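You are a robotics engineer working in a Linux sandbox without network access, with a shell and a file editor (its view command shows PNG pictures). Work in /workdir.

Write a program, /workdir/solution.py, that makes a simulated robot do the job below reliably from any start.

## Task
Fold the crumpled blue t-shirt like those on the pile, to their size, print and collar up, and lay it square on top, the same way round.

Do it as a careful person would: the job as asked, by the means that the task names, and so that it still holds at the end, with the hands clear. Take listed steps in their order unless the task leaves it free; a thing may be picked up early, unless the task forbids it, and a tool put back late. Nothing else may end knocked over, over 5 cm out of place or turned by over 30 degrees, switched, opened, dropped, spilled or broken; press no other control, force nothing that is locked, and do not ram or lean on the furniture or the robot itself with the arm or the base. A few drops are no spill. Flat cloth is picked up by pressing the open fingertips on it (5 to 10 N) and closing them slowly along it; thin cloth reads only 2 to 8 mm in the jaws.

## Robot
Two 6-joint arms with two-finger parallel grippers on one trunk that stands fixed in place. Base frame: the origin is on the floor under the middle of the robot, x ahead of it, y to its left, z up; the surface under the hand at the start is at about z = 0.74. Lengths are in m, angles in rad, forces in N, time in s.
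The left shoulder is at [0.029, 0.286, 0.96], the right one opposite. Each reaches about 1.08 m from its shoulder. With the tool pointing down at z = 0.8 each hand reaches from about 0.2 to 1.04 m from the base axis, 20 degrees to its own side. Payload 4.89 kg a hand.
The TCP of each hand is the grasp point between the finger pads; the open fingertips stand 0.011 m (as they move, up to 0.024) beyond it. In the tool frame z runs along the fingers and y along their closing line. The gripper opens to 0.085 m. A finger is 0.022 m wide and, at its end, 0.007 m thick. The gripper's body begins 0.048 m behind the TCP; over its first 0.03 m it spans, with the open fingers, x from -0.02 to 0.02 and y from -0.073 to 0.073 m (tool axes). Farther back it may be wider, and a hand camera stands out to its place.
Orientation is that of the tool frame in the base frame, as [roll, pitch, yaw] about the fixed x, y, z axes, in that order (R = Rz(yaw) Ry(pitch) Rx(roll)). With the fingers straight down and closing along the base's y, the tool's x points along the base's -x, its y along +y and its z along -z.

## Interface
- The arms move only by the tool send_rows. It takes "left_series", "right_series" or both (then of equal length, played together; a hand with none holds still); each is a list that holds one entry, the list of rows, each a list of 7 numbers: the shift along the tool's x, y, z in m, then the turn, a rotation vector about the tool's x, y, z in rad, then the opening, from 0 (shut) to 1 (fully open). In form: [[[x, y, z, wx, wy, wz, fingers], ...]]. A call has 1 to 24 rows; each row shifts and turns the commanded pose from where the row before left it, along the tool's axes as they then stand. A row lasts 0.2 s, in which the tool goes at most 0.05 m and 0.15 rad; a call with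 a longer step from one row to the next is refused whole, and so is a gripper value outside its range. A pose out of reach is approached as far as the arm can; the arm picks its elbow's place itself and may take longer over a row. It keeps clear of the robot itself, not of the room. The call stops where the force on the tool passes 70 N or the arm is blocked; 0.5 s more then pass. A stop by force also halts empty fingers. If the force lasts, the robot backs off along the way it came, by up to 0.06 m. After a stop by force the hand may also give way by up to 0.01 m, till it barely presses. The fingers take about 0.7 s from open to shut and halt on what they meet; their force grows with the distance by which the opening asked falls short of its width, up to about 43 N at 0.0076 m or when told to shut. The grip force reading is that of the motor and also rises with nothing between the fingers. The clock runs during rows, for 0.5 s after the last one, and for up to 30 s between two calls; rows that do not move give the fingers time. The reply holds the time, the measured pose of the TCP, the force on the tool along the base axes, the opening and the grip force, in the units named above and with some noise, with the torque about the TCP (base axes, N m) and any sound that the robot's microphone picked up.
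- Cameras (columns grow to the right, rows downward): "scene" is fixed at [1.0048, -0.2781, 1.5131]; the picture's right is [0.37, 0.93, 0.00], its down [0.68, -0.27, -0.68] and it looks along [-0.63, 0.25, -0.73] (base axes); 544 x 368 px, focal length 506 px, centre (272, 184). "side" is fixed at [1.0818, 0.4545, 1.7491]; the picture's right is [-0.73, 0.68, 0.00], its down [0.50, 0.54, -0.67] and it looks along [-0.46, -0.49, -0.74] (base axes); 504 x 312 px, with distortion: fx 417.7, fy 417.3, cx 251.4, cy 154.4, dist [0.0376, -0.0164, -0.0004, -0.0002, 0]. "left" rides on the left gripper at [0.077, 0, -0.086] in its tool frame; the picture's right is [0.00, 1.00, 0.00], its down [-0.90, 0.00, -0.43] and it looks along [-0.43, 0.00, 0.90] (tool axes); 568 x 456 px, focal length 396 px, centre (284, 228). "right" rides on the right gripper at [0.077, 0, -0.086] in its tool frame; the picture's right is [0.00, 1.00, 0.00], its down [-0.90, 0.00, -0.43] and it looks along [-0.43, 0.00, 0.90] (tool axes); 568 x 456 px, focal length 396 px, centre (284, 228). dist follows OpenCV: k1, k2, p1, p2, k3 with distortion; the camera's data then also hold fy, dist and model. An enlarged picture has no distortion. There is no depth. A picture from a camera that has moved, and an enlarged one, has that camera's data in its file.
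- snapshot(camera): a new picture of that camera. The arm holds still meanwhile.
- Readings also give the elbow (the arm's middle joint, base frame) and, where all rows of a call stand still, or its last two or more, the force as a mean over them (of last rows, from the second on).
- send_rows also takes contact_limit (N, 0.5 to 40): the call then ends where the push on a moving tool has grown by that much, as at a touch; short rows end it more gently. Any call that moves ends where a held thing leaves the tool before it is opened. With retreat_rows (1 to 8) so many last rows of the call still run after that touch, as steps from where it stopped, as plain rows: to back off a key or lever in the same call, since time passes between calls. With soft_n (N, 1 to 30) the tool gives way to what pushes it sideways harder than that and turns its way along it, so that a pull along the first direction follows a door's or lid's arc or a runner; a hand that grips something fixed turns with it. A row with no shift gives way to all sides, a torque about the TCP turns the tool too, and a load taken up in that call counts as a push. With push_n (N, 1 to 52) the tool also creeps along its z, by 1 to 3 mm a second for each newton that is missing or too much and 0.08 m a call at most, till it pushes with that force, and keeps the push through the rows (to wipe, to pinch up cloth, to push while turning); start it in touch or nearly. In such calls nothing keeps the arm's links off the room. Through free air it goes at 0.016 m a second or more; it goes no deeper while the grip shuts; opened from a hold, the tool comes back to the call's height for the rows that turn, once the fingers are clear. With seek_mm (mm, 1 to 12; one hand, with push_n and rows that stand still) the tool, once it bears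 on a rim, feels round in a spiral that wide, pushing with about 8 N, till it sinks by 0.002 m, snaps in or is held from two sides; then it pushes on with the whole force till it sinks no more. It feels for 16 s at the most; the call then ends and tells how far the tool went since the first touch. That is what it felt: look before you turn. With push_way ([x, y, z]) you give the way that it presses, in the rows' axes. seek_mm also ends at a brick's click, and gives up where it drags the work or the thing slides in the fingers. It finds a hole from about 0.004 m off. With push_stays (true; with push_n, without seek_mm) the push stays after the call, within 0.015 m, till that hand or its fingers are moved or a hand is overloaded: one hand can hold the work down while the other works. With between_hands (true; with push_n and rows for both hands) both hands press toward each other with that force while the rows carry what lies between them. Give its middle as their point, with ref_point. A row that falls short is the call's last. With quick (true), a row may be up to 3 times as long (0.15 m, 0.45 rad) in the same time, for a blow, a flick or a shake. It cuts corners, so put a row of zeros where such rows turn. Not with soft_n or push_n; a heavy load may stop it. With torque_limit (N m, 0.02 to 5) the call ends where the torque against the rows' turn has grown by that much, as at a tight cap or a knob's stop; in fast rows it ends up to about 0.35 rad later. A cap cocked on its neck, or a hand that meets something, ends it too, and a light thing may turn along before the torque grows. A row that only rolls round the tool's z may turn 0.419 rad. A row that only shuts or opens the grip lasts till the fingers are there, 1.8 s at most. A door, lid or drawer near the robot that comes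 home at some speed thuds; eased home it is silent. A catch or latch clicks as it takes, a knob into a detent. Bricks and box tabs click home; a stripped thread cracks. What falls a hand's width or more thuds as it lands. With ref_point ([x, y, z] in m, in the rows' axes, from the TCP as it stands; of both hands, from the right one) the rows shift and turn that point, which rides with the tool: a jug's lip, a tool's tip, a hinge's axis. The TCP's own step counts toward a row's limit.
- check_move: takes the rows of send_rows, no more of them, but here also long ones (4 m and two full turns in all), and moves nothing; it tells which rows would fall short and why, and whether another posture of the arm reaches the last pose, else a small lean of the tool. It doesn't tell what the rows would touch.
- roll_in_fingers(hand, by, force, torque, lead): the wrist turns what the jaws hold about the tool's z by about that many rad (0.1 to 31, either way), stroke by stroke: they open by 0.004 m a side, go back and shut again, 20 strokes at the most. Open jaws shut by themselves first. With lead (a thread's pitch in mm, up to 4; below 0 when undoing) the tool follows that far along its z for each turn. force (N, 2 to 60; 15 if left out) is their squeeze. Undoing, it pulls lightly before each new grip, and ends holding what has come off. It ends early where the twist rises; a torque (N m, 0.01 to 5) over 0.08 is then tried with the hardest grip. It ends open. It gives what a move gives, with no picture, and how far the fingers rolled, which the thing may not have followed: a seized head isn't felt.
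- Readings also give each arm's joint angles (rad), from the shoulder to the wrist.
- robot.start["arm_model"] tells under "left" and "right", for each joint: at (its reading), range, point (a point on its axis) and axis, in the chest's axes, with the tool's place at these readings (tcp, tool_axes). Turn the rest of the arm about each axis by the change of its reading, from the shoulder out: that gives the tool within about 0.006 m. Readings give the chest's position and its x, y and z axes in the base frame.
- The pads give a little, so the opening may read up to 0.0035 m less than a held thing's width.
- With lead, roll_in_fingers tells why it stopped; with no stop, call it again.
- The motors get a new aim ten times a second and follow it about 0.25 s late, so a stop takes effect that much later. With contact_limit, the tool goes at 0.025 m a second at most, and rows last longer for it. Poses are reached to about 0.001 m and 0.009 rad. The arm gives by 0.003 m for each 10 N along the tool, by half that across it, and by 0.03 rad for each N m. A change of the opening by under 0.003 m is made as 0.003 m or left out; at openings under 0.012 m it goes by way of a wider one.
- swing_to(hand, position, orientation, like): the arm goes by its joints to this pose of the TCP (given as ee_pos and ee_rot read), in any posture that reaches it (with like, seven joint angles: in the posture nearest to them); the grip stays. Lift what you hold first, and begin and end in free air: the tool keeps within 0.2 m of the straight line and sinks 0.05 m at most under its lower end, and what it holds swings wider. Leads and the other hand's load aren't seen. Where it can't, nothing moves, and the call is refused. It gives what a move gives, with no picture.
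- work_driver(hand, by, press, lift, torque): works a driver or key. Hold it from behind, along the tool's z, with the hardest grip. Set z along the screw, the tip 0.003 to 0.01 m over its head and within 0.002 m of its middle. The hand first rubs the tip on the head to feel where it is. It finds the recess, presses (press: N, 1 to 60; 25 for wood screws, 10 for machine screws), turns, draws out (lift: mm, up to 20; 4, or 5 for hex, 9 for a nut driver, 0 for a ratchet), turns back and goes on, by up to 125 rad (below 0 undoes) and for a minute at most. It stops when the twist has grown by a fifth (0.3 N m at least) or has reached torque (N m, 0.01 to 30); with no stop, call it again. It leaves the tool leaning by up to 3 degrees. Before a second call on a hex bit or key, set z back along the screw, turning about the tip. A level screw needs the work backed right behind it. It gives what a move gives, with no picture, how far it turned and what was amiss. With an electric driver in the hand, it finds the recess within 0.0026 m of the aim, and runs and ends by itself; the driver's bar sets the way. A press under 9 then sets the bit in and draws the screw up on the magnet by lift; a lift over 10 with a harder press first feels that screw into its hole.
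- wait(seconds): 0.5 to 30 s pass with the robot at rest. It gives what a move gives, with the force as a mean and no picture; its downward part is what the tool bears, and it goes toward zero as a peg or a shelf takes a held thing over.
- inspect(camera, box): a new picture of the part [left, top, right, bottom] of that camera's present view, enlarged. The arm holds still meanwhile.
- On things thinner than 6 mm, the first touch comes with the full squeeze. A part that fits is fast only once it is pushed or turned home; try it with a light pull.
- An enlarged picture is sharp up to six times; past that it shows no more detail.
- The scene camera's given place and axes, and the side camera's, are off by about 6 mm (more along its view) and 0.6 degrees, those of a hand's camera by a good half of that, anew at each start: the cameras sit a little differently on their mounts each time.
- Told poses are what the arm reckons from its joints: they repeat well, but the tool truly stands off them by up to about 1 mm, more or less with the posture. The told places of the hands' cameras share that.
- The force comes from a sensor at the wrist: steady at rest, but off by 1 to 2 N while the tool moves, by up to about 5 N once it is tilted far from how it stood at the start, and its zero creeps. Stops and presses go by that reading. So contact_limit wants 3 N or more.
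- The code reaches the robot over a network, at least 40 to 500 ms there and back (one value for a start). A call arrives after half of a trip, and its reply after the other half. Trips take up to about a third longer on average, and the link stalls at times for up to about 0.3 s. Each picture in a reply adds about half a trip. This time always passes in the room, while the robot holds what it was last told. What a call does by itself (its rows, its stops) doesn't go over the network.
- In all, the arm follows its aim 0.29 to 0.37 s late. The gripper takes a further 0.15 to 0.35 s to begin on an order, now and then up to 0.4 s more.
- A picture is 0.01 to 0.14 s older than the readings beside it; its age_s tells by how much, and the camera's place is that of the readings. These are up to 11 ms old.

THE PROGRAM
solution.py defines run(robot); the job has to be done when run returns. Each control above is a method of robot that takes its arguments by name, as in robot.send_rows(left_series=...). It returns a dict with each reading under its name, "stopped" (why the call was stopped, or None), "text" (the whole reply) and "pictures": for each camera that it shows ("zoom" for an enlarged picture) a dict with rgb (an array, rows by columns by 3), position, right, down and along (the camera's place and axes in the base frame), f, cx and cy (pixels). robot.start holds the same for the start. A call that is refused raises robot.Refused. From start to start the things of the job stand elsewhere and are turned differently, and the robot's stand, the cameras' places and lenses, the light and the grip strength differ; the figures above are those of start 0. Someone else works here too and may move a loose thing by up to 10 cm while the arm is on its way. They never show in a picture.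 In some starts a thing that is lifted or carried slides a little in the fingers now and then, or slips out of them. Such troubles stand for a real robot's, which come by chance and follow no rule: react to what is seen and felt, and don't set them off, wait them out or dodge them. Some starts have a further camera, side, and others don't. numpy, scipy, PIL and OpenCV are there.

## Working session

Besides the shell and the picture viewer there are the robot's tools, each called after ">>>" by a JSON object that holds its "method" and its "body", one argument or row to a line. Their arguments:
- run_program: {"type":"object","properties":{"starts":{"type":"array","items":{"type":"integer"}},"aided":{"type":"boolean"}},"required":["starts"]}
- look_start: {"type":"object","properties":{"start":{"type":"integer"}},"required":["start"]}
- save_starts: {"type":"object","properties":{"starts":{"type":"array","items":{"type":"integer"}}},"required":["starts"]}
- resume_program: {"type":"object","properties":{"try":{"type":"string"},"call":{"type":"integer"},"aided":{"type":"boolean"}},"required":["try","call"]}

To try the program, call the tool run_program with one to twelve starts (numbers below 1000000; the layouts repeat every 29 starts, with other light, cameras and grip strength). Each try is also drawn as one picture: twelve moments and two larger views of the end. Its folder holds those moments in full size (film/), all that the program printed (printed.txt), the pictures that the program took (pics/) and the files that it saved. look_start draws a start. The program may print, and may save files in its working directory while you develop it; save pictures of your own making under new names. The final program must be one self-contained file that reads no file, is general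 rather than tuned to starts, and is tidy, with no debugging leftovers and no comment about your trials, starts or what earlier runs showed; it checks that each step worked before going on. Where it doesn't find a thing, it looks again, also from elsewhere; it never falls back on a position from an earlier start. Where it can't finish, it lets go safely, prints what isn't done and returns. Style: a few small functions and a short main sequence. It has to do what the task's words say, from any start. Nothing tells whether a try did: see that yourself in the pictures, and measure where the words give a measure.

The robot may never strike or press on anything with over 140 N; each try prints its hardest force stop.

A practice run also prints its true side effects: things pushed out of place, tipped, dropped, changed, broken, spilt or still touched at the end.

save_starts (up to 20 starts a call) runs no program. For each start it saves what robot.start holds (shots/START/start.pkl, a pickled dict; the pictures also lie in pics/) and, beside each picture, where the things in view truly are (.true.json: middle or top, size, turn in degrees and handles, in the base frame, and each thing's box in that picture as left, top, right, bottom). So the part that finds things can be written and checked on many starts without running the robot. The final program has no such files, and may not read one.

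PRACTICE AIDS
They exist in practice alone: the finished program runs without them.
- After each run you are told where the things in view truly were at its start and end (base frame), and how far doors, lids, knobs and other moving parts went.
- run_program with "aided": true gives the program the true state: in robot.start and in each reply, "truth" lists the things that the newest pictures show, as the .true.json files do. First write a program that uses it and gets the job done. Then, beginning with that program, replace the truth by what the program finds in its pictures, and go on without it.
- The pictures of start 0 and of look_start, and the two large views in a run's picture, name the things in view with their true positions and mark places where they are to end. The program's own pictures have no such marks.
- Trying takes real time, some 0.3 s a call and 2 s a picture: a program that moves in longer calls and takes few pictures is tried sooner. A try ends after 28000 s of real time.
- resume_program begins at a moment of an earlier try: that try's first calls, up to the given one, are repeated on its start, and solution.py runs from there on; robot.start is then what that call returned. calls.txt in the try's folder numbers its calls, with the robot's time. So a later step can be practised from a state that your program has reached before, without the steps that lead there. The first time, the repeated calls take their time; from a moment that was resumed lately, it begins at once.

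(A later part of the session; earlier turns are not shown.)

```bash
cd /workdir && cat src/main.py
```

```text
"""Fold the crumpled t-shirt like those on the pile and lay it on top of them."""
from collections import namedtuple

import cv2
import numpy as np
from scipy.spatial.transform import Rotation

HANDS = ("left", "right")
OTHER = {"left": "right", "right": "left"}
SIDE = {"left": 1, "right": -1}
TABLE = 0.74
OPEN = 0.085    # the fingers' widest gap
BITE = 0.028    # so much of a cloth's edge goes between the fingers
TIP = 0.024     # from the TCP to the shut fingertips
CELL = 0.002    # of the maps seen from above
GRID = np.stack(np.meshgrid(np.arange(0.1, 1.4, CELL), np.arange(-1.1, 1.1, CELL), indexing="ij"), -1)

# Half the outline of a flat t-shirt about its middle: toward the hem, toward the side.
HALF_SHIRT = np.array([(-0.24, 0.06), (-0.195, 0.15), (-0.13, 0.26), (-0.045, 0.215),
                       (-0.05, 0.172), (0.09, 0.172), (0.23, 0.172)])
SHIRT = np.vstack([HALF_SHIRT, HALF_SHIRT[::-1] * (1, -1)])

Aim = namedtuple("Aim", "xy z yaw gap", defaults=(None, None))
Pick = namedtuple("Pick", "xy out")    # a spot to pinch, and the way from it to the cloth's edge
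View = namedtuple("View", "cloth logo table")
Pile = namedtuple("Pile", "frame length width top logo")
Desk = namedtuple("Desk", "top pile site")


class Setback(Exception):
    """A step did not work."""


class Missed(Setback):
    """The fingers shut on nothing."""


def require(condition, trouble):
    if not condition:
        raise Setback(trouble)


def norm(vector):
    return np.linalg.norm(vector, axis=-1)


class Frame:
    """An origin on the table with an axis u, and v to the left of it."""

    def __init__(self, origin, axis):
        self.origin, self.u = np.asarray(origin, float), axis / norm(axis)
        self.v = np.array([-self.u[1], self.u[0]])
        self.yaw = np.arctan2(self.u[1], self.u[0])

    def at(self, along, across):
        return self.origin + np.multiply.outer(along, self.u) + np.multiply.outer(across, self.v)

    def local(self, points):
        return (points - self.origin) @ self.u, (points - self.origin) @ self.v


# ---------------------------------------------------------------- moving

class Arms:
    """Moves the fingertips of both hands; a tool points down and leans outward only to reach."""

    def __init__(self, robot):
        self.robot, self.state = robot, robot.start
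        chest = np.array(robot.start["chest position"])
        self.shoulder = {h: chest + robot.start["arm_model"][h]["point"][0] for h in HANDS}
        self.gap = {h: OPEN for h in HANDS}

    def reach(self, hand, xy):
        return norm(xy - self.shoulder[hand][:2])

    def pose(self, hand):
        return np.array(self.state[hand + "_ee_pos"]), Rotation.from_euler("xyz", self.state[hand + "_ee_rot"])

    def place(self, hand):
        """Where the fingertips are."""
        position, turn = self.pose(hand)
        fingers = turn.apply([0, 0, 1])
        tip = position + TIP * fingers - [0, 0, 0.011 * norm(fingers[:2])]
        _, _, z, w = (turn * Rotation.from_rotvec([0, np.pi, 0])).as_quat()
        return Aim(tip[:2], tip[2], 2 * np.arctan(z / w), self.gap[hand])

    def holds(self, hand):
        return self.gap[hand] == 0 and self.state[hand + "_finger_gap"] > 0.001

    def tool_pose(self, hand, xy, z, yaw):
        """The pose that puts the fingertips there, with the least lean that the arm needs for it."""
        out = (xy - self.shoulder[hand][:2]) / self.reach(hand, xy)
        lean = np.linspace(0, 1.1, 221)
        wrist = np.hypot(np.sqrt(max(self.reach(hand, xy) ** 2 - 0.127 ** 2, 0)) - 0.267 * np.sin(lean) - 0.1 * np.cos(lean),
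                         z - self.shoulder[hand][2] + 0.267 * np.cos(lean) - 0.1 * np.sin(lean))
        lean = lean[np.argmin(np.maximum(wrist, 0.8))]
        turn = Rotation.from_rotvec([lean * out[1], -lean * out[0], 0]) * Rotation.from_euler("yz", [np.pi, yaw])
        return np.array([*xy, z + 0.011 * np.sin(lean)]) - turn.apply([0, 0, TIP]), turn

    def path(self, hands, stops, speed):
        """Poses and gaps of the hands, about a row apart, on straight lines through the stops."""
        here = {h: np.hstack(self.place(h)) for h in hands}
        path = [{h: (*self.pose(h), self.gap[h]) for h in hands}]
        for stop in stops:
            there = dict(here)
            for h, (xy, z, yaw, gap) in stop.items():
                out = xy - self.shoulder[h][:2]
                there[h] = np.array([*xy, z, np.arctan2(out[1], out[0]) if yaw is None else yaw,
                                     here[h][4] if gap is None else gap])
            count = max(max(norm(there[h][:3] - here[h][:3]) / (0.2 * speed), abs(there[h][3] - here[h][3]) / 0.13)
                        for h in hands)
            for share in np.linspace(0, 1, int(count) + 2)[1:]:
                between = {h: here[h] + share * (there[h] - here[h]) for h in hands}
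                path.append({h: (*self.tool_pose(h, p[:2], p[2], p[3]), p[4]) for h, p in between.items()})
            here = there
        return path

    def move(self, *stops, speed=0.22, rest=0):
        """Goes through the stops (hand: Aim), then stands still for so many rows."""
        hands = [h for h in HANDS if any(h in stop for stop in stops)]
        held = [h for h in hands if self.holds(h)]
        path = self.path(hands, stops, speed)
        rows = [row for a, b in zip(path, path[1:] + path[-1:] * rest) for row in rows_between(a, b)]
        rows += rows[-1:] * (rest - 1)
        for first in range(0, len(rows), 24):
            part = rows[first:first + 24]
            self.send({h: [row[h][0] for row in part] for h in hands})
            for h in hands:
                require(h not in held or self.holds(h), f"the cloth slipped out of the {h} hand")
                require(norm(self.pose(h)[0] - part[-1][h][1]) < 0.025, f"the {h} hand fell short")

    def grip(self, hands, gap, rest=0, **options):
        self.send({h: [[0] * 6 + [self.gap[h] / OPEN]] * rest + [[0] * 6 + [gap / OPEN]] for h in hands}, **options)

    def send(self, rows, **options):
        try:
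            self.state = self.robot.send_rows(**{h + "_series": [r] for h, r in rows.items()}, **options)
        except self.robot.Refused as refusal:
            raise Setback(str(refusal))
        self.gap.update({h: r[-1][6] * OPEN for h, r in rows.items()})
        require(not self.state["stopped"], self.state["stopped"])

    def travel(self, first, *stops):
        """As move, but an idle hand makes way, and low hands first go straight up."""
        for hand, aim in list(first.items()):
            idle = OTHER[hand]
            if idle not in first and not self.holds(idle):
                first = {**first, idle: Aim(np.array([0.45, SIDE[idle] * max(0.3, SIDE[idle] * aim.xy[1] + 0.38)]), 1.05)}
        low = {h: self.place(h) for h in first if self.place(h).z < TABLE + 0.09}
        rise = [{h: p._replace(z=p.z + 0.06) for h, p in low.items()}] if low else []
        self.move(*rise, first, *stops)


def rows_between(start, end):
    """Rows (hand: the row and the position it leads to) that keep within a row's limits."""
    shift = {h: end[h][0] - start[h][0] for h in start}
    turn = {h: (start[h][1].inv() * end[h][1]).as_rotvec() for h in start}
    count = 1 + int(max(max(norm(shift[h]) / 0.0495, norm(turn[h]) / 0.148) for h in start))
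    for i in range(count):
        row = {}
        for h, (position, rotation, _) in start.items():
            axes = rotation * Rotation.from_rotvec(turn[h] * i / count)
            numbers = [*axes.inv().apply(shift[h] / count), *turn[h] / count, np.clip(end[h][2] / OPEN, 0, 1)]
            row[h] = [float(n) for n in numbers], position + shift[h] * (i + 1) / count
        yield row


# ---------------------------------------------------------------- seeing

def see(picture, height=TABLE + 0.004):
    """Maps of what the picture shows, taken to lie at that height. Colours count against the table's."""
    rgb = cv2.GaussianBlur(picture["rgb"].astype(np.float32), (0, 0), 0.8) + 4
    warmth = np.log(rgb[..., 0] / rgb[..., 2])
    warmth -= np.percentile(warmth[(rgb.max(2) > 40) & (warmth < 0.75)], 85)
    light = rgb[..., 2] / np.median(rgb[..., 2][abs(warmth) < 0.05])
    ray = np.dstack([GRID, np.full(GRID.shape[:2], height)]) - picture["position"]
    depth = np.maximum(ray @ picture["along"], 1e-3)
    column = (picture["cx"] + picture["f"] * (ray @ picture["right"]) / depth).astype(np.float32)
    row = (picture["cy"] + picture["f"] * (ray @ picture["down"]) / depth).astype(np.float32)
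    warmth, light = (cv2.remap(image, column, row, cv2.INTER_LINEAR) for image in (warmth, light))
    DEV['ortho'] = cv2.remap(picture["rgb"], column, row, cv2.INTER_LINEAR)  #dev
    blue = morph((warmth < -0.55) & (light > 0.2), cv2.MORPH_OPEN, 0.002)
    white = (warmth < -0.2) & (light > 0.85) & morph(blue, cv2.MORPH_DILATE, 0.016)
    logo = morph((warmth > 0.4) & (light > 0.1), cv2.MORPH_CLOSE, 0.012)
    table = morph((abs(warmth) < 0.11) & (light > 0.4), cv2.MORPH_OPEN, 0.02)
    return View(morph(blue | white | logo, cv2.MORPH_CLOSE, 0.004), logo, table)


def morph(mask, operation, radius):
    size = 2 * round(radius / CELL) + 1
    return cv2.morphologyEx(mask.astype(np.uint8), operation, cv2.getStructuringElement(cv2.MORPH_ELLIPSE, (size, size))) > 0


def outlines(mask):
    """The outlines of a map's patches, largest first."""
    found, _ = cv2.findContours(mask.astype(np.uint8), cv2.RETR_EXTERNAL, cv2.CHAIN_APPROX_NONE)
    return sorted((GRID[c[:, 0, 1], c[:, 0, 0]] for c in found), key=area, reverse=True)


def area(outline):
    return cv2.contourArea(outline.astype(np.float32))


def cells(points):
    return np.round((points - GRID[0, 0]) / CELL).astype(np.int32)


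def filled(outline):
    return cv2.fillPoly(np.zeros(GRID.shape[:2], np.uint8), [cells(outline)[:, ::-1]], 1) > 0


def box(points, toward):
    """The least rectangle round the points: its frame, with u as near that direction as may be, length and width."""
    middle, _, angle = cv2.minAreaRect(points.astype(np.float32))
    angles = np.radians(angle + 90 * np.arange(4))
    axes = np.column_stack([np.cos(angles), np.sin(angles)])
    frame = Frame(middle, axes[np.argmax(axes @ toward)])
    return frame, *np.ptp(frame.local(points), axis=1)


def covered(pile, margin):
    along, across = pile.frame.local(GRID)
    return (abs(along) < pile.length / 2 + margin) & (abs(across) < pile.width / 2 + margin)


def find_packets(view, top):
    """Folded shirts in view. The logo lies nearer the fold than the collar, so u points to the collar."""
    patches = outlines(morph(filled_all(view.cloth), cv2.MORPH_OPEN, 0.04))
    for logo in outlines(view.logo):
        middle, radius = cv2.minEnclosingCircle(logo.astype(np.float32))
        if radius < 0.03 or area(logo) < 0.65 * np.pi * radius ** 2:
            continue
        middle = GRID[filled(logo)].mean(0)
        for patch in patches:
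            frame, length, width = box(patch, GRID[filled(patch)].mean(0) - middle)
            if filled(patch)[tuple(cells(middle))] and max(length, width) < 0.33 and area(patch) > 0.75 * length * width:
                along, across = frame.local(GRID[view.cloth & morph(filled(patch), cv2.MORPH_DILATE, 0.02)])
                frame = Frame(frame.at((along.min() + along.max()) / 2, (across.min() + across.max()) / 2), frame.u)
                yield Pile(frame, np.ptp(along), np.ptp(across), top, middle)


def filled_all(mask):
    return np.any([filled(outline) for outline in outlines(mask)[:4]] + [mask], axis=0)


def picture_of(arms, hand, xy, z=1.27, yaw=0.0):
    """A picture of that spot from above."""
    back = (0.36 * (z + 0.11 - TABLE) - 0.077) * np.array([np.cos(yaw), np.sin(yaw)])
    arms.travel({hand: Aim(xy - back, z, yaw, OPEN)})
    return arms.robot.snapshot(camera=hand)["pictures"][hand]


def nearer(arms, xy):
    return min(HANDS, key=lambda hand: arms.reach(hand, xy))


def measure_pile(arms, pile):
    """Two pictures from above give the pile's height, then its outline at that height."""
    hand = nearer(arms, pile.frame.origin)
    pictures, logos = [], []
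    for across in (0.06, -0.06):
        pictures.append(picture_of(arms, hand, pile.frame.at(0, across), 1.12, pile.frame.yaw))
        found = packet_near(pictures[-1], pile)
        logos.append(found.logo)
    slopes = [(p["position"][:2] - logo) / (p["position"][2] - pile.top) for p, logo in zip(pictures, logos)]
    parallax = slopes[0] - slopes[1]
    pile = pile._replace(top=pile.top + (logos[1] - logos[0]) @ parallax / (parallax @ parallax))
    a, b = (packet_near(picture, pile) for picture in pictures)
    pile = Pile(Frame((a.frame.origin + b.frame.origin) / 2, a.frame.u + b.frame.u),
                (a.length + b.length) / 2, (a.width + b.width) / 2, pile.top, (a.logo + b.logo) / 2)
    note('pile', pile.frame.origin, np.degrees(pile.frame.yaw), pile.length, pile.width, pile.top, pile.frame.local(pile.logo))  #dev
    show('pile', pile.frame.origin, [corners_of(*pile[:3])], half=0.2)  #dev
    return pile


def packet_near(picture, pile):
    found = [p for p in find_packets(see(picture, pile.top), pile.top) if norm(p.frame.origin - pile.frame.origin) < 0.16]
    require(found, "the pile is not where it was")
    return found[0]


def survey(arms):
    """Finds the table, the pile and the loose shirt, and plans where to work."""
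    table, cloth, piles = (np.zeros(GRID.shape[:2], bool),) * 2 + ([],)
    for x, y in ((0.42, 0.3), (0.3, 0.25), (0.55, 0.2), (0.45, 0.45)):
        arms.travel({h: Aim(np.array([x, SIDE[h] * y]), 1.34, 0.0, OPEN) for h in HANDS})
        for hand in HANDS:
            picture = arms.robot.snapshot(camera=hand)["pictures"][hand]
            view = see(picture)
            for patch in outlines(view.table)[:1]:
                table = table | filled(patch)
            cloth = cloth | view.cloth
            piles += find_packets(see(picture, TABLE + 0.04), TABLE + 0.04)
        if piles:
            top = filled(cv2.convexHull(GRID[table].astype(np.float32))[:, 0])
            pile = max(piles, key=lambda p: min(p.length, p.width))
            loose = outlines(cloth & top & ~covered(pile, 0.05))
            if loose and area(loose[0]) > 0.01:
                pile = measure_pile(arms, pile)
                return Desk(top, pile, plan_site(arms, top, pile)), loose[0].mean(0)
    raise Setback("the shirt and the pile were not both found")


def plan_site(arms, top, pile):
    """Where the flat shirt lies clear of the pile and the table's edge, with little stretch of the arms."""
    free = np.pad(top & ~covered(pile, 0.02), 1).astype(np.uint8)
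    edges = box(GRID[top], np.array([1, 0]))[0]
    spots = GRID[230:-150:5, 150:-150:5].reshape(-1, 2)
    shirt = edges.at(*np.vstack([SHIRT, SHIRT / 2, SHIRT * (1, 0), SHIRT * (-0.9, 0.9)]).T) - edges.origin
    under = cells(spots[:, None] + shirt).clip(0, np.array(top.shape) - 1) + 1
    room = cv2.distanceTransform(free, cv2.DIST_L2, 5)[under[..., 0], under[..., 1]].min(1) * CELL
< truncated lines 313-379 >
... in
                   ((0, 1), (0, 1), (0, 1), (1, 0.67), (1, 0.33), (1, 0), (0, 0))] for h in picks}, push_n=7)
    snap(arms, picks)  #dev
    if not all(arms.holds(h) for h in picks):
        arms.grip(picks, gap)
        raise Missed("the fingers missed the cloth")


def retried(step):
    """After a miss, the step begins again with a fresh look."""
    def again(*args):
        for _ in range(2):
            try:
                return step(*args)
            except Missed as miss:
                print(miss)
                note('MISS')  #dev
        return step(*args)
    return again


def release(arms, ways):
    """Lets go, and tips the pinched ends over in those directions as the fingers rise."""
    arms.grip(ways, 0.034)
    places = {h: arms.place(h) for h in ways}
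    arms.move({h: Aim(xy + 0.038 * ways[h], z + 0.012, yaw) for h, (xy, z, yaw, _) in places.items()}, speed=0.1)


def abreast(frame, along, span, z, square=False):
    """Aims side by side; square turns the fingers to shut along the frame."""
    return {h: Aim(frame.at(along, SIDE[h] * span / 2), z, frame.yaw - SIDE[h] * np.pi / 2 if square else None)
            for h in HANDS}


def stretch(arms, site, along, z, span, step):
    """Lifts the cloth and parts the hands till it is taut between them; gives that span."""
    arms.travel(abreast(site, along, span, z))
    slack = np.inf
    while True:
        arms.move(abreast(site, along, span, z), rest=2)
        pull = np.subtract(arms.state["right_mean force"], arms.state["left_mean force"])[:2] @ site.v
        slack = min(slack, pull)
        note('stretch', span, pull)  #dev
        if pull > slack + 2.5:
            return span
        span += step
        require(span < 0.65, "the shirt does not come taut")


def lay(arms, site, start, end, span, hang):
    """Brushes the hanging cloth down on the table between those places along the site, and lets go."""
    way = np.sign(end - start)
    arms.move(abreast(site, start, span, TABLE + hang + 0.03),
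              abreast(site, start + 0.05 * way, span, TABLE + hang - 0.05),
              abreast(site, end - 0.08 * way, span, TABLE + 0.06),
              abreast(site, end, span - 0.008, TABLE + 0.012))
    release(arms, {h: SIDE[h] * site.v for h in HANDS})


def fold_over(arms, picks, ends, height, way):
    """Carries the pinched spots over to their ends in arcs, and lets go."""
    stops = []
    for share in np.linspace(0, 1, 9)[1:]:
        stops.append({})
        for h, (xy, _) in picks.items():
            yaw = arms.place(h).yaw
            stops[-1][h] = Aim(xy + (ends[h] - xy) * (1 - np.cos(np.pi * share)) / 2,
                               TABLE + height * share + 0.38 * norm(ends[h] - xy) * np.sin(np.pi * share),
                               yaw + share * (shutting_along(way, yaw - 0.3 * SIDE[h]) - yaw))
    arms.move(*stops, speed=0.16)
    release(arms, {h: way for h in picks})


# ---------------------------------------------------------------- spreading

@retried
def pick_tip(arms, desk, xy):
    """Pinches an outstanding tip: one on the left, or on the right of a shirt spread face up. Gives the hand."""
    outline, face_up = find_shirt(arms, desk, xy)
    outward = outline - GRID[filled(outline)].mean(0)
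    side = -1 if face_up and area(outline) > 0.1 else 1
    merit = norm(outward) + 0.4 * side * outward @ desk.site.v - covered(desk.pile, 0.05)[tuple(cells(outline).T)]
    tip = corner(outline, outward[np.argmax(merit)])
    show('heap', outline.mean(0), [outline], [tip.xy])  #dev
    hand = "left" if arms.reach("left", tip.xy) < 0.95 else "right"
    pinch(arms, desk, {hand: tip})
    return hand


def trail(arms, site, hand):
    """Lets the shirt hang from the hand, then draws it out so that its lowest corner lies on the table."""
    foot = site.at(-0.08, -SIDE[hand] * 0.1)
    arms.move({hand: arms.place(hand)._replace(z=max(arms.place(hand).z, TABLE + 0.25))})
    arms.travel({hand: Aim(foot, TABLE + 0.6)})
    arms.move({hand: Aim(foot + 0.03 * SIDE[hand] * site.v, TABLE + 0.53)},
              {hand: Aim(site.at(-0.03, SIDE[hand] * 0.25), TABLE + 0.3)})
    return foot


@retried
def pick_tail(arms, desk, hand, foot):
    """Pinches the end of the trail with that hand; gives its distance from the other hand."""
    held = arms.place(OTHER[hand])
    view = see(picture_of(arms, hand, foot + 0.05 * SIDE[hand] * desk.site.v, 1.12))
    patches = outlines(view.cloth & desk.top & ~covered(desk.pile, 0.012) & (norm(GRID - foot) < 0.35))
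    require(patches, "the shirt's lowest corner is not in view")
    tip = corner(patches[0], foot - held.xy, 0.022)
    show('tail', foot, [patches[0]], [tip.xy])  #dev
    pinch(arms, desk, {hand: tip})
    return np.hypot(norm(tip.xy - held.xy), held.z - TABLE)


def lay_by_ends(arms, desk, hand):
    """A shirt hung by a cuff or a hem corner has the corner opposite, or the other cuff, lowest."""
    for _ in range(3):
        foot = trail(arms, desk.site, hand)
        span = pick_tail(arms, desk, OTHER[hand], foot)
        span = stretch(arms, desk.site, 0.08, TABLE + 0.39, span - 0.02, 0.024)
        if span > 0.46:
            return lay(arms, desk.site, 0.2, -0.19, span - 0.02, 0.35)
        arms.move(abreast(desk.site, 0.05, 0.25, TABLE + 0.3))
        arms.grip([hand], 0.04)
        arms.move({hand: Aim(desk.site.at(-0.1, SIDE[hand] * 0.4), TABLE + 0.3)})
        hand = OTHER[hand]
    raise Setback("no two opposite corners were found")


def find_hem(outline, site):
    """Picks at the corners of the hem, if that lies straight along the far side."""
    ends = [outline[np.argmax(outline @ (site.u + 0.8 * SIDE[h] * site.v))] for h in HANDS]
    hem = Frame(np.mean(ends, 0), np.array([[0, 1], [-1, 0]]) @ (ends[0] - ends[1]))
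    along, across = hem.local(outline)
    width = norm(ends[0] - ends[1])
    body = filled(outline)[tuple(cells(hem.at(*np.mgrid[-0.15:-0.025:0.01, -0.12:0.12:0.01])).T)]
    note('hem?', width, along.max(), body.mean(), np.degrees(hem.yaw - site.yaw), np.ptp(across[along > -0.12]))  #dev
    if 0.27 < width < 0.37 and along.max() < 0.025 and body.mean() > 0.95 and np.ptp(across[along > -0.12]) < 0.39:
        return {h: hem_corner(outline, hem, h) for h in HANDS}


@retried
def lay_by_cuffs(arms, desk):
    """Unless the hem shows, the shirt lies as a triangle: one cuff is its peak, the other an end of its base."""
    site = desk.site
    outline, _ = find_shirt(arms, desk, site.at(-0.03, 0))
    show('triangle', site.origin, [outline])  #dev
    if find_hem(outline, site):
        return
    cuffs = max(([corner(outline, site.v - 0.5 * site.u), corner(outline, site.u - 0.9 * site.v)],
                 [corner(outline, site.u + 0.9 * site.v), corner(outline, -site.v - 0.5 * site.u)]),
                key=lambda pair: norm(pair[0].xy - pair[1].xy))
    span = norm(cuffs[0].xy - cuffs[1].xy)
    note('cuffs', span)  #dev
    require(span > 0.41, "the second sleeve does not show")
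    pinch(arms, desk, dict(zip(HANDS, cuffs)))
    span = stretch(arms, site, 0.1, TABLE + 0.4, span - 0.05, 0.024)
    lay(arms, site, 0.22, -0.19, span - 0.02, 0.36)


@retried
def lay_by_hem(arms, desk):
    site = desk.site
    outline, _ = find_shirt(arms, desk)
    hem = find_hem(outline, site)
    show('hem', site.origin, [outline], [p.xy for p in (hem or {}).values()])  #dev
    require(hem, "the hem does not show")
    pinch(arms, desk, hem)
    span = stretch(arms, site, -0.15, TABLE + 0.5, norm(hem["left"].xy - hem["right"].xy) - 0.025, 0.012)
    lay(arms, site, max(-0.33, 0.28 - site.origin[0]), 0.21, span - 0.006, 0.45)


def flat_frame(outline, site):
    """The middle of the flat shirt with u toward its hem, from the body's two sides and its ends."""
    body = outline[site.local(outline)[0] > site.local(outline)[0].max() - 0.24]
    frame = box(body, site.u)[0]
    lines = [edge_line(outline, frame, side, -0.1, 0.08) for side in (1, -1)]
    frame = Frame((lines[0].origin + lines[1].origin) / 2, lines[0].u + lines[1].u)
    along, across = frame.local(outline)
    hem = np.median(along[(abs(across) < 0.12) & (along > 0)])
    note('flat', norm(lines[0].origin - lines[1].origin), hem - along.min(), np.degrees(lines[0].yaw), np.degrees(lines[1].yaw))  #dev
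    return Frame(frame.at(hem - 0.23, 0), frame.u)


def edge_line(outline, frame, side, start, end):
    """The straight line through that side of the outline between two places along the frame."""
    along, across = frame.local(outline)
    edge = (along > start) & (along < end) & (side * across > 0)
    require(edge.sum() > 20, "the shirt has no straight side")
    slope, offset = np.polyfit(along[edge], across[edge], 1)
    return Frame(frame.at(0, offset), frame.u + slope * frame.v)


def misfit(outline, frame):
    """Areas: of the body that the outline lacks, and of the outline beyond a flat shirt's."""
    cloth, shirt = filled(outline), filled(frame.at(*SHIRT.T))
    body = morph(shirt, cv2.MORPH_ERODE, 0.012) & (abs(frame.local(GRID)[1]) < 0.155)
    return (body & ~cloth).sum() * CELL ** 2, (cloth & ~morph(shirt, cv2.MORPH_DILATE, 0.03)).sum() * CELL ** 2


def spread(arms, desk, xy):
    """Lays the shirt flat and face down, with its collar toward the robot; gives its outline and frame."""
    lay_by_ends(arms, desk, pick_tip(arms, desk, xy))
    lay_by_cuffs(arms, desk)
    for _ in range(3):
        lay_by_hem(arms, desk)
        outline, face_up = find_shirt(arms, desk)
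        frame = flat_frame(outline, desk.site)
        lacking, beyond = misfit(outline, frame)
        note('misfit', lacking * 1e4, beyond * 1e4, face_up)  #dev
        show('flat', desk.site.origin, [outline, frame.at(*SHIRT.T)])  #dev
        require(not face_up, "the shirt lies face up")
        if lacking < 0.001 and beyond < 0.001:
            return outline, frame
    raise Setback("the shirt does not lie flat")


# ---------------------------------------------------------------- folding

@retried
def fold_in(arms, desk, hand, find, crease, end, height):
    outline, _ = find_shirt(arms, desk)
    pick = find(outline, crease, hand)
    show('side', desk.site.origin, [outline, crease.at(np.array([-0.3, 0.3]), np.zeros(2))], [pick.xy, end])  #dev
    pinch(arms, desk, {hand: pick})
    fold_over(arms, {hand: pick}, {hand: end}, height, -SIDE[hand] * crease.v)


def fold_side(arms, desk, outline, crease, hand):
    """Turns that hand's side of the shirt in over the crease: the hem's corner, then the sleeve."""
    for find, short, height in ((hem_corner, 0.006, 0.014), (sleeve_end, 0, 0.022)):
        along, across = crease.local(find(outline, crease, hand).xy)
        fold_in(arms, desk, hand, find, crease, crease.at(along - short, SIDE[hand] * 0.008 - across), height)


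def fold_sides(arms, desk, outline, frame):
    width = desk.pile.width + 0.004
    fold_side(arms, desk, outline, Frame(frame.at(0, -width / 2), frame.u), "right")
    outline, _ = find_shirt(arms, desk, frame.origin)
    edge = edge_line(outline, frame, -1, -0.17, 0.19)
    note('edge', frame.local(edge.origin), np.degrees(edge.yaw - frame.yaw), -width / 2)  #dev
    middle = (edge.at(0, width) + frame.at(0, width / 2)) / 2
    fold_side(arms, desk, outline, Frame(middle, edge.u + frame.u), "left")


@retried
def fold_in_half(arms, desk):
    """Lays the collar on the hem."""
    outline, _ = find_shirt(arms, desk)
    strip, length, width = box(outline, desk.site.u)
    note('strip', length, width, area(outline) / length / width)  #dev
    if VAR['half'] == 'collar':  #dev
        picks = {h: rim(outline, strip.at(0.055 - length / 2, 0), SIDE[h] * strip.v) for h in HANDS}  #dev
    elif VAR['half'] == 'hem_u':  #dev
        picks = {h: rim(outline, rim(outline, strip.at(length / 2 - 0.03, 0), SIDE[h] * strip.v).xy + 0.008 * SIDE[h] * strip.v, strip.u) for h in HANDS}  #dev
    else:  #dev
        picks = {h: corner(outline, strip.u + SIDE[h] * strip.v, 0.034) for h in HANDS}
    way = 1 if VAR['half'] == 'collar' else -1  #dev
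    ends = {h: strip.at(*np.multiply(strip.local(picks[h].xy), (-1, 1.04)) + (0.008 * (way < 0), 0)) for h in HANDS}
    show('strip', strip.origin, [corners_of(strip, length, width)], [p.xy for p in picks.values()] + list(ends.values()))  #dev
    pinch(arms, desk, picks)
    fold_over(arms, picks, ends, 0.028, way * strip.u)
    return strip.at(way * length / 4, 0)


@retried
def stack(arms, desk, xy):
    """Lifts the packet by the ends of its fold, and brushes it down on the pile."""
    pile = measure_pile(arms, desk.pile)
    hand = nearer(arms, pile.frame.origin)
    view = see(picture_of(arms, hand, xy, 1.12), TABLE + 0.012)
    patches = outlines(view.cloth & desk.top & ~covered(pile, 0.012))
    require(patches, "the folded shirt is not in view")
    packet, length, width = box(patches[0], desk.site.u)
    note('packet', length, width, area(patches[0]) / length / width)  #dev
    span = width - 0.044
    way = 1 if VAR['half'] == 'collar' else -1  #dev
    picks = {h: rim(patches[0], packet.at(0, SIDE[h] * span / 2), -way * packet.u) for h in HANDS}
    note('spine', [packet.local(p.xy)[0] for p in picks.values()], np.degrees(packet.yaw))  #dev
    show('packet', packet.origin, [corners_of(packet, length, width)], [p.xy for p in picks.values()], half=0.2)  #dev
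    pinch(arms, desk, picks, 0.048)
    arms.move(abreast(packet, -0.07 * way, span, TABLE + 0.12, True),
              abreast(packet, 0.05 * way, span, pile.top + length + 0.02, True),
              abreast(pile.frame, 0.15, span, pile.top + length + 0.02, True), speed=0.16, rest=2)
    cams(arms)  #dev
    arms.move(*(abreast(pile.frame, along, span, pile.top + height, True) for along, height in
                ((0.12, length - 0.03), (0.04, length - 0.08), (-0.06, 0.07), (BITE - length / 2, 0.028))), speed=0.12)
    arms.grip(HANDS, 0.034)
    view = see(picture_of(arms, hand, pile.frame.origin, 1.12, pile.frame.yaw), pile.top + 0.015)
    show('final', pile.frame.origin, [corners_of(*pile[:3])], [pile.logo], half=0.2)  #dev


def let_go(arms):
    """Puts down whatever the hands hold."""
    holding = [h for h in HANDS if arms.holds(h)]
    if holding:
        arms.move({h: arms.place(h)._replace(z=min(arms.place(h).z, TABLE + 0.12)) for h in holding})
    arms.grip(HANDS, 0.04)


def run(robot):
    robot = Spy(robot)  #dev
    arms = Arms(robot)
    try:
        desk, xy = survey(arms)
        for attempt in range(2):  #dev
            try:  #dev
                flat = spread(arms, desk, xy); break  #dev
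            except Setback as setback:  #dev
                note('SETBACK', str(setback)); let_go(arms); xy = None  #dev
        else: return  #dev
        fold_sides(arms, desk, *flat)
        stack(arms, desk, fold_in_half(arms, desk))
    except Setback as setback:
        print("not done:", setback)
        note('SETBACK', str(setback))  #dev
```

```bash
cd /workdir && cat src/v.py tools/dev.py tools/build.py tools/ed.py tools/notes.py; ls tools runs | head -150
```

```text
VAR.update(snap=0,half='hem')
VARS={16:dict(half='collar'),24:dict(half='collar'),12:dict(half='hem_u'),2:dict(half='hem_u')}
import time as _time, pickle as _pickle
class Spy:
    """development wrapper: logs every call (and the truth when aided) to log.txt"""
    def __init__(s, robot):
        s._r=robot; s.start=robot.start; s.Refused=robot.Refused; s.f=open('log.txt','a'); s.n=0; s.truth=None; s.t0=_time.time()
        s._truth(robot.start)
        p=np.r_[robot.start['left_ee_pos'],robot.start['right_ee_pos']]; DEV['layout']=min(LAYOUT,key=lambda k:np.linalg.norm(p-LAYOUT[k])); VAR.update(VARS.get(DEV['layout'],{})); s.log('>> layout',DEV['layout'],VAR)
    def _truth(s,r):
        for th in r.get('truth') or []:
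            if th['name']=='blue t-shirt':
                s.truth=th; s.log('      truth own',th['own_corners'],'neck',th['neck'],'open',th['lies_open'],'top',th['top_z'],{k:v for k,v in th.items() if k not in('name','centre','corners','top_z','own_corners','lies_open','neck','box')})
    def log(s,*a): print(*a,file=s.f,flush=True)
    def __getattr__(s,name):
        fn=getattr(s._r,name)
        def call(**kw):
            t=_time.time(); r=fn(**kw); s.n+=1
            opt={k:v for k,v in kw.items() if not k.endswith('series')}
            hs=[h for h in('left','right') if h+'_series' in kw or kw.get('hand')==h]
            txt=' | '.join(f"{h[0].upper()} {r[h+'_ee_pos']} F{r[h+'_contact_force']} gap {r[h+'_finger_gap']} {r[h+'_grip_force']}" for h in hs if h+'_ee_pos' in r)
            n=[len(kw[h+'_series'][0]) for h in hs if h+'_series' in kw]
            s.log(f"#{s.n} t={r.get('t')} real={_time.time()-t:.0f}/{_time.time()-s.t0:.0f} {name} {n[:1] or ''} {opt or ''} {'STOP:'+str(r['stopped']) if r.get('stopped') else ''} {txt}")
            extra=[l for l in r.get('text','').split('\n') if l and not l.startswith(('t:','left_','right_','chest','left joints','right joints'))]
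            if extra: s.log('      note',' / '.join(extra)[:400])
            s._truth(r)
            return r
        return call
DEV={'n':0,'log':None}
def note(*a):
    with open('log.txt','a') as f: print('>>',*[np.round(x,3).tolist() if isinstance(x,(float,np.floating,np.ndarray,tuple,list)) else x for x in a],file=f)
def show(name,mid,lines=(),points=(),half=0.36):
    im=np.clip(DEV['ortho']*1.3,0,255).astype(np.uint8);k=1 if half>0.4 else 2
    im=cv2.resize(im,None,fx=k,fy=k,interpolation=cv2.INTER_CUBIC)
    px=lambda p:np.round(((np.asarray(p)-GRID[0,0])/CELL+0.5)*k-0.5).astype(np.int32)[...,::-1]
    for l,c in zip(lines,[(255,0,0),(0,200,0),(255,255,0),(255,0,255)]*3): cv2.polylines(im,[np.ascontiguousarray(px(l))],True,c,1)
    for p in points: cv2.circle(im,tuple(int(v) for v in px(p)),4,(255,255,255),1)
    c,r=px(mid);h=int(half/CELL*k);im=np.pad(im,((h,h),(h,h),(0,0)))[r:r+2*h,c:c+2*h][::-1,::-1]
    DEV['n']+=1;cv2.imwrite('d%02d_%s.png'%(DEV['n'],name),im[:,:,::-1])
def corners_of(F,l,w): return F.at(np.array([1,1,-1,-1])*l/2,np.array([1,-1,-1,1])*w/2)
LAYOUT={0: [0.534, 0.173, 1.08, 0.696, -0.342, 1.041], 1: [0.587, 0.318, 1.092, 0.612, -0.133, 1.034], 2: [0.576, 0.308, 1.057, 0.555, -0.078, 1.005], 3: [0.44, 0.527, 1.061, 0.56, 0.022, 1.068], 4: [0.534, 0.172, 1.031, 0.675, -0.343, 1.071], 5: [0.618, 0.276, 1.106, 0.587, -0.2, 1.0], 6: [0.588, 0.188, 1.033, 0.689, -0.314, 1.04], 7: [0.577, 0.281, 1.003, 0.546, -0.297, 1.006], 8: [0.647, 0.321, 1.061, 0.523, -0.201, 1.074], 9: [0.544, 0.135, 1.008, 0.508, -0.36, 1.052], 10: [0.559, 0.487, 1.054, 0.558, -0.052, 1.008], 11: [0.534, 0.173, 1.005, 0.592, -0.275, 1.01], 12: [0.59, 0.414, 1.077, 0.578, -0.192, 1.085], 13: [0.524, 0.199, 1.032, 0.507, -0.24, 1.076], 14: [0.434, 0.565, 1.093, 0.618, -0.018,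 1.008], 15: [0.674, 0.44, 1.082, 0.547, -0.124, 1.074], 16: [0.606, 0.18, 1.026, 0.603, -0.346, 1.094], 17: [0.554, 0.084, 1.036, 0.527, -0.497, 1.018], 18: [0.533, 0.171, 1.091, 0.62, -0.264, 1.088], 19: [0.557, 0.06, 1.037, 0.418, -0.499, 1.081], 20: [0.539, 0.153, 1.005, 0.552, -0.217, 1.031], 21: [0.55, 0.109, 1.081, 0.54, -0.298, 1.102], 22: [0.515, 0.359, 1.027, 0.55, -0.105, 1.074], 23: [0.573, 0.184, 1.009, 0.602, -0.41, 1.022], 24: [0.648, 0.263, 1.046, 0.537, -0.284, 1.072], 25: [0.538, 0.156, 1.076, 0.675, -0.242, 1.027], 26: [0.568, 0.257, 1.009, 0.562, -0.237, 1.042], 27: [0.56, 0.003, 1.061, 0.51, -0.571, 1.057], 28: [0.534, 0.389, 1.054, 0.55, -0.108, 1.035]}
VAR={};VARS={}
def snap(arms,hands):
    if VAR.get('snap'):
        for h in hands: arms.robot.snapshot(camera=h)
def cams(arms):
    if VAR.get('snap'):
        for c in ('scene','side'):
            if c in arms.robot.start['pictures']: arms.robot.snapshot(camera=c)
import sys,re
src=open('/workdir/src/main.py').read()
if 'final' in sys.argv:
    src=''.join(l for l in src.splitlines(True) if '#dev' not in l)
else:
    src+='\n'+open('/workdir/tools/dev.py').read()
    for f in sys.argv[1:]: src+='\n'+open(f).read()
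open('/workdir/solution.py','w').write(src)
compile(src,'solution.py','exec')
import re
P='/workdir/src/main.py'
S={'s':open(P).read()}
def rep(a,b,n=1):
    assert S['s'].count(a)>=1,a
    assert n==0 or S['s'].count(a)==n,(a,S['s'].count(a))
    S['s']=S['s'].replace(a,b)
def fn(name,new):
    """replace a top-level function (with its decorator)"""
    m=re.search(r'^(@\w+\n)?def '+name+r'\(.*?(?=^\S(?!.*#dev)|\Z)',S['s'],re.S|re.M) if False else None
    L=S['s'].split('\n');i=next(k for k,l in enumerate(L) if l.startswith('def '+name+'('))
    j=i+1
    while j<len(L) and (not L[j] or L[j][0]==' '): j+=1
    while not L[j-1]: j-=1
    if L[i-1].startswith('@'): i-=1
    if not new.strip(): j+=2
    L[i:j]=new.strip('\n').split('\n') if new.strip() else [];S['s']='\n'.join(L)
def save(): open(P,'w').write(S['s']);compile(S['s'],P,'exec')
import sys,glob,re
for d in sorted(glob.glob('runs/'+sys.argv[1]+'*')):
    print('==',d);last='';st=[]
    for l in open(d+'/log.txt'):
        if l.startswith('#'):
            last=l.split()[0]+' '+l.split()[1]
            if 'STOP' in l: print('  ',l[:250].strip())
        elif l.startswith('>> stretch'): st.append('%s:%s'%tuple(l.split()[2:4]))
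        elif l.startswith('>>') or ('note' in l and ('short' in l or 'reach' in l or 'sound' in l or 'heard' in l)):
            if st: print('     stretch',' '.join(st[-5:]),'n=%d'%len(st));st=[]
            print('  ',last,l.strip().replace(', ',',')[:300])
    if st: print('     stretch',' '.join(st[-5:]),'n=%d'%len(st))
runs:
002_start1
004_start0
005_start1
005_start14
005_start17
005_start19
005_start2
005_start21
005_start22
005_start25
005_start27
005_start3
005_start6
005_start9
006_start0
006_start11
006_start12
006_start15
006_start20
006_start24
007_start0
007_start11
007_start13
007_start16
007_start18
007_start24
008_start16
009_start13
010_start16
011_start16
012_start16
013_start16
014_start16
015_start10
015_start11
015_start12
015_start13
015_start15
015_start16
015_start18
015_start20
015_start4
015_start5
015_start7
015_start8
016_start0
016_start23
016_start24
016_start26
016_start28
017_start16
018_start0
018_start15
018_start16
018_start24
018_start26
018_start27
019_start12
019_start13
019_start16
019_start2
019_start21
019_start24
020_start0
020_start12
020_start16
020_start2
020_start21
020_start24

tools:
build.py
cat.py
crop.py
dev.py
ed.py
grid.py
kin.py
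lg.py
lib0.py
lib1.py
mont.py
notes.py
ortho.py
plan.py
reach.py
t1.py
t2.py
t3.py
t4.py
t5.py
tables.pkl
tables.py
```

```bash
cd /workdir && sed -n 305,385p src/main.py; cat tools/t5.py; cat tools/t3.py; cat tools/lg.py tools/cat.py tools/crop.py
```

```text
    """Where the flat shirt lies clear of the pile and the table's edge, with little stretch of the arms."""
    free = np.pad(top & ~covered(pile, 0.02), 1).astype(np.uint8)
    edges = box(GRID[top], np.array([1, 0]))[0]
    spots = GRID[230:-150:5, 150:-150:5].reshape(-1, 2)
    shirt = edges.at(*np.vstack([SHIRT, SHIRT / 2, SHIRT * (1, 0), SHIRT * (-0.9, 0.9)]).T) - edges.origin
    under = cells(spots[:, None] + shirt).clip(0, np.array(top.shape) - 1) + 1
    room = cv2.distanceTransform(free, cv2.DIST_L2, 5)[under[..., 0], under[..., 1]].min(1) * CELL
    strain = np.max([arms.reach(h, spots + edges.at(0.22, SIDE[h] * 0.06) - edges.origin) for h in HANDS], 0)
    best = np.argmin(strain + 3 * np.maximum(strain - 0.92, 0) - 2 * np.minimum(room, 0.06) + 9 * (room < 0.02))
    require(room[best] >= 0.02, "there is no room to spread the shirt")
    note('site', spots[best], np.degrees(edges.yaw), strain[best], room[best])  #dev
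    return Frame(spots[best], edges.u)


def find_shirt(arms, desk, xy=None):
    """The outline of the shirt near that spot, and whether its print shows."""
    xy = desk.site.origin if xy is None else xy
    for _ in range(3):
        view = see(picture_of(arms, nearer(arms, xy), xy, yaw=desk.site.yaw))
        patches = outlines(view.cloth & desk.top & ~covered(desk.pile, 0.012))
        require(patches and area(patches[0]) > 0.01, "the shirt is not in view")
        middle = (patches[0].min(0) + patches[0].max(0)) / 2
        if norm(middle - xy) < 0.15:
            break
        xy = middle
    return patches[0], (view.logo & filled(patches[0])).sum() * CELL ** 2 > 0.002


def corner(outline, direction, bite=0.025):
    """The pick that far inside the outline's farthest point in that direction."""
    tip = outline[np.argmax(outline @ direction)]
    out = tip - GRID[filled(outline) & (norm(GRID - tip) < 0.05)].mean(0)
    return Pick(tip - bite * out / norm(out), out / norm(out))


def rim(outline, xy, out):
    """The pick that far inside the place where a line from that spot leaves the outline."""
    along, across = Frame(xy, out).local(outline)
    require(np.any(abs(across) < 0.006), "the shirt's edge is not where it should be")
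    return Pick(xy + (along[abs(across) < 0.006].max() - BITE) * out, out)


def hem_corner(outline, frame, hand):
    """The pick at the hem's corner on that hand's side, with the shirt's side edge between the fingers."""
    tip = Frame(*corner(outline, frame.u + 0.8 * SIDE[hand] * frame.v, 0))
    end, out = (tip.u - SIDE[hand] * tip.v) / np.sqrt(2), (tip.u + SIDE[hand] * tip.v) / np.sqrt(2)
    return rim(outline, tip.origin - 0.018 * end, out)


def sleeve_end(outline, frame, hand):
    return rim(outline, frame.at(-0.12, 0), SIDE[hand] * frame.v)


# ---------------------------------------------------------------- handling cloth

def shutting_along(way, near):
    """The yaw, nearest the given one, at which the fingers shut along that way."""
    return near + (np.arctan2(way[1], way[0]) - near) % np.pi - np.pi / 2


def pinch(arms, desk, picks, gap=0.042):
    """Presses one fingertip on the cloth (hand: Pick), and sweeps the edge in to it with the other."""
    aims, sweep = {}, {}
    for h, (xy, out) in picks.items():
        arm = Frame(xy, xy - arms.shoulder[h][:2])
        if arms.reach(h, xy) > 0.9:
            out = arm.v * np.sign(arm.v @ out)
        require(not covered(desk.pile, 0.022)[tuple(cells(np.array([xy, xy + gap * out])).T)].any(),
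                "the shirt lies too near the pile")
        yaw = shutting_along(out, arm.yaw - 0.3 * SIDE[h])
        aims[h] = Aim(xy + gap / 2 * out, TABLE + 0.06, yaw, gap)
        sweep[h] = gap / 6 * np.sign(out[0] * np.sin(yaw) - out[1] * np.cos(yaw))
    arms.travel(aims, {h: aim._replace(z=TABLE + 0.008) for h, aim in aims.items()})
    arms.send({h: [[0, float(step * sweep[h]), 0, 0, 0, 0, share * gap / OPEN] for step, share in
                   ((0, 1), (0, 1), (0, 1), (1, 0.67), (1, 0.33), (1, 0), (0, 0))] for h in picks}, push_n=7)
    snap(arms, picks)  #dev
    if not all(arms.holds(h) for h in picks):
        arms.grip(picks, gap)
        raise Missed("the fingers missed the cloth")


import sys,glob,pickle,time;sys.path.insert(0,'tools')
from ortho import load
exec(open('src/main.py').read());exec(open('tools/dev.py').read())
note=lambda *a:print(*[np.round(x,3) if not isinstance(x,str) else x for x in a],end=' '); show=lambda *a,**k:None
T=pickle.load(open('tools/tables.pkl','rb'))
for d in sorted(glob.glob('runs/02*'))+glob.glob('runs/018*'):
    s=int(d.split('start')[1]);t=T[s%29];F=Frame(t['pile'],np.array([np.cos(t['yaw']),np.sin(t['yaw'])]))
    P=[load(f) for f in sorted(glob.glob(d+'/pics/00[4-9]_right.png'))]
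    it=iter(P);picture_of=lambda *a:next(it);nearer=lambda *a:'right'
    p=measure_pile(None,Pile(F,0.24,0.21,0.78,None));print(s,np.round(F.local(p.frame.origin),4),round(np.degrees(p.frame.yaw-F.yaw),1))
import sys,glob,pickle,time;sys.path.insert(0,'tools')
from ortho import load
exec(open('src/main.py').read());exec(open('tools/dev.py').read())
note=lambda *a:print(*[np.round(x,3) if not isinstance(x,str) else x for x in a]); show=lambda *a,**k:None
T=pickle.load(open('tools/tables.pkl','rb'))
class R: start=pickle.load(open('shots/0/start.pkl','rb'))
arms=Arms(R)
for s in range(29):
    t=T[s];pile=Pile(Frame(t['pile'],np.array([np.cos(t['yaw']),np.sin(t['yaw'])])),0.235,0.21,0.78,None)
    print(s,end=' ');plan_site(arms,filled(t['box']),pile)
import sys,re
L=open(sys.argv[1]+'/log.txt').read().split('\n')
tr='-t' in sys.argv
lo=int(sys.argv[2]) if len(sys.argv)>2 and sys.argv[2].isdigit() else 0
hi=int(sys.argv[3]) if len(sys.argv)>3 and sys.argv[3].isdigit() else 9999
skip=False;n=0
for l in L:
    if l.startswith('#'):
        n=int(l[1:].split()[0]); skip='snapshot' in l or 'check_move' in l or 'inspect' in l
    elif not l.startswith('      '): skip=False
    if skip or not lo<=n<=hi: continue
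    if 'truth own' in l and not tr: continue
    l=re.sub(r'(\d\.\d{3})\d',r'\1',l).replace(', ',',').replace('send_rows','').replace('      ',' ').replace('  ',' ')
    print(l[:300])
import sys,numpy as np,cv2
out=sys.argv[1];cols=int(sys.argv[2]);W=int(sys.argv[3]);fs=sys.argv[4:]
ims=[]
import os
for f in [f for f in fs if os.path.exists(f)]:
    im=cv2.imread(f)
    H=int(W*0.8)
    s=min(W/im.shape[1],H/im.shape[0]);im=cv2.resize(im,None,fx=s,fy=s,interpolation=cv2.INTER_AREA if s<1 else cv2.INTER_CUBIC)
    c=np.zeros((H,W,3),np.uint8);c[:im.shape[0],:im.shape[1]]=im[:H,:W]
    cv2.putText(c,'/'.join(f.replace('pics/','').split('/')[-2:])[:-4],(3,14),0,0.45,(0,0,255),1);ims.append(c)
while len(ims)%cols: ims.append(np.zeros_like(ims[0]))
cv2.imwrite(out,np.vstack([np.hstack(ims[i:i+cols]) for i in range(0,len(ims),cols)]))
import sys,numpy as np,cv2,os
# crop.py out cols scale x0 x1 y0 y1 (fractions) files
out=sys.argv[1];cols=int(sys.argv[2]);k=float(sys.argv[3]);x0,x1,y0,y1=map(float,sys.argv[4:8]);ims=[]
for f in sys.argv[8:]:
    if not os.path.exists(f): continue
    im=cv2.imread(f);h,w=im.shape[:2];im=im[int(y0*h):int(y1*h),int(x0*w):int(x1*w)]
    im=cv2.resize(im,None,fx=k,fy=k,interpolation=cv2.INTER_AREA if k<1 else cv2.INTER_CUBIC) if not ims else cv2.resize(im,ims[0].shape[1::-1],interpolation=cv2.INTER_AREA if k<1 else cv2.INTER_CUBIC)
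    im=np.clip(im*1.15,0,255).astype(np.uint8)
    cv2.putText(im,'/'.join(f.replace('pics/','').replace('start','').split('/')[-2:])[:-4],(3,12),0,0.42,(0,0,255),1);ims.append(im)
while len(ims)%cols: ims.append(np.zeros_like(ims[0]))
cv2.imwrite(out,np.vstack([np.hstack(ims[i:i+cols]) for i in range(0,len(ims),cols)]))
```

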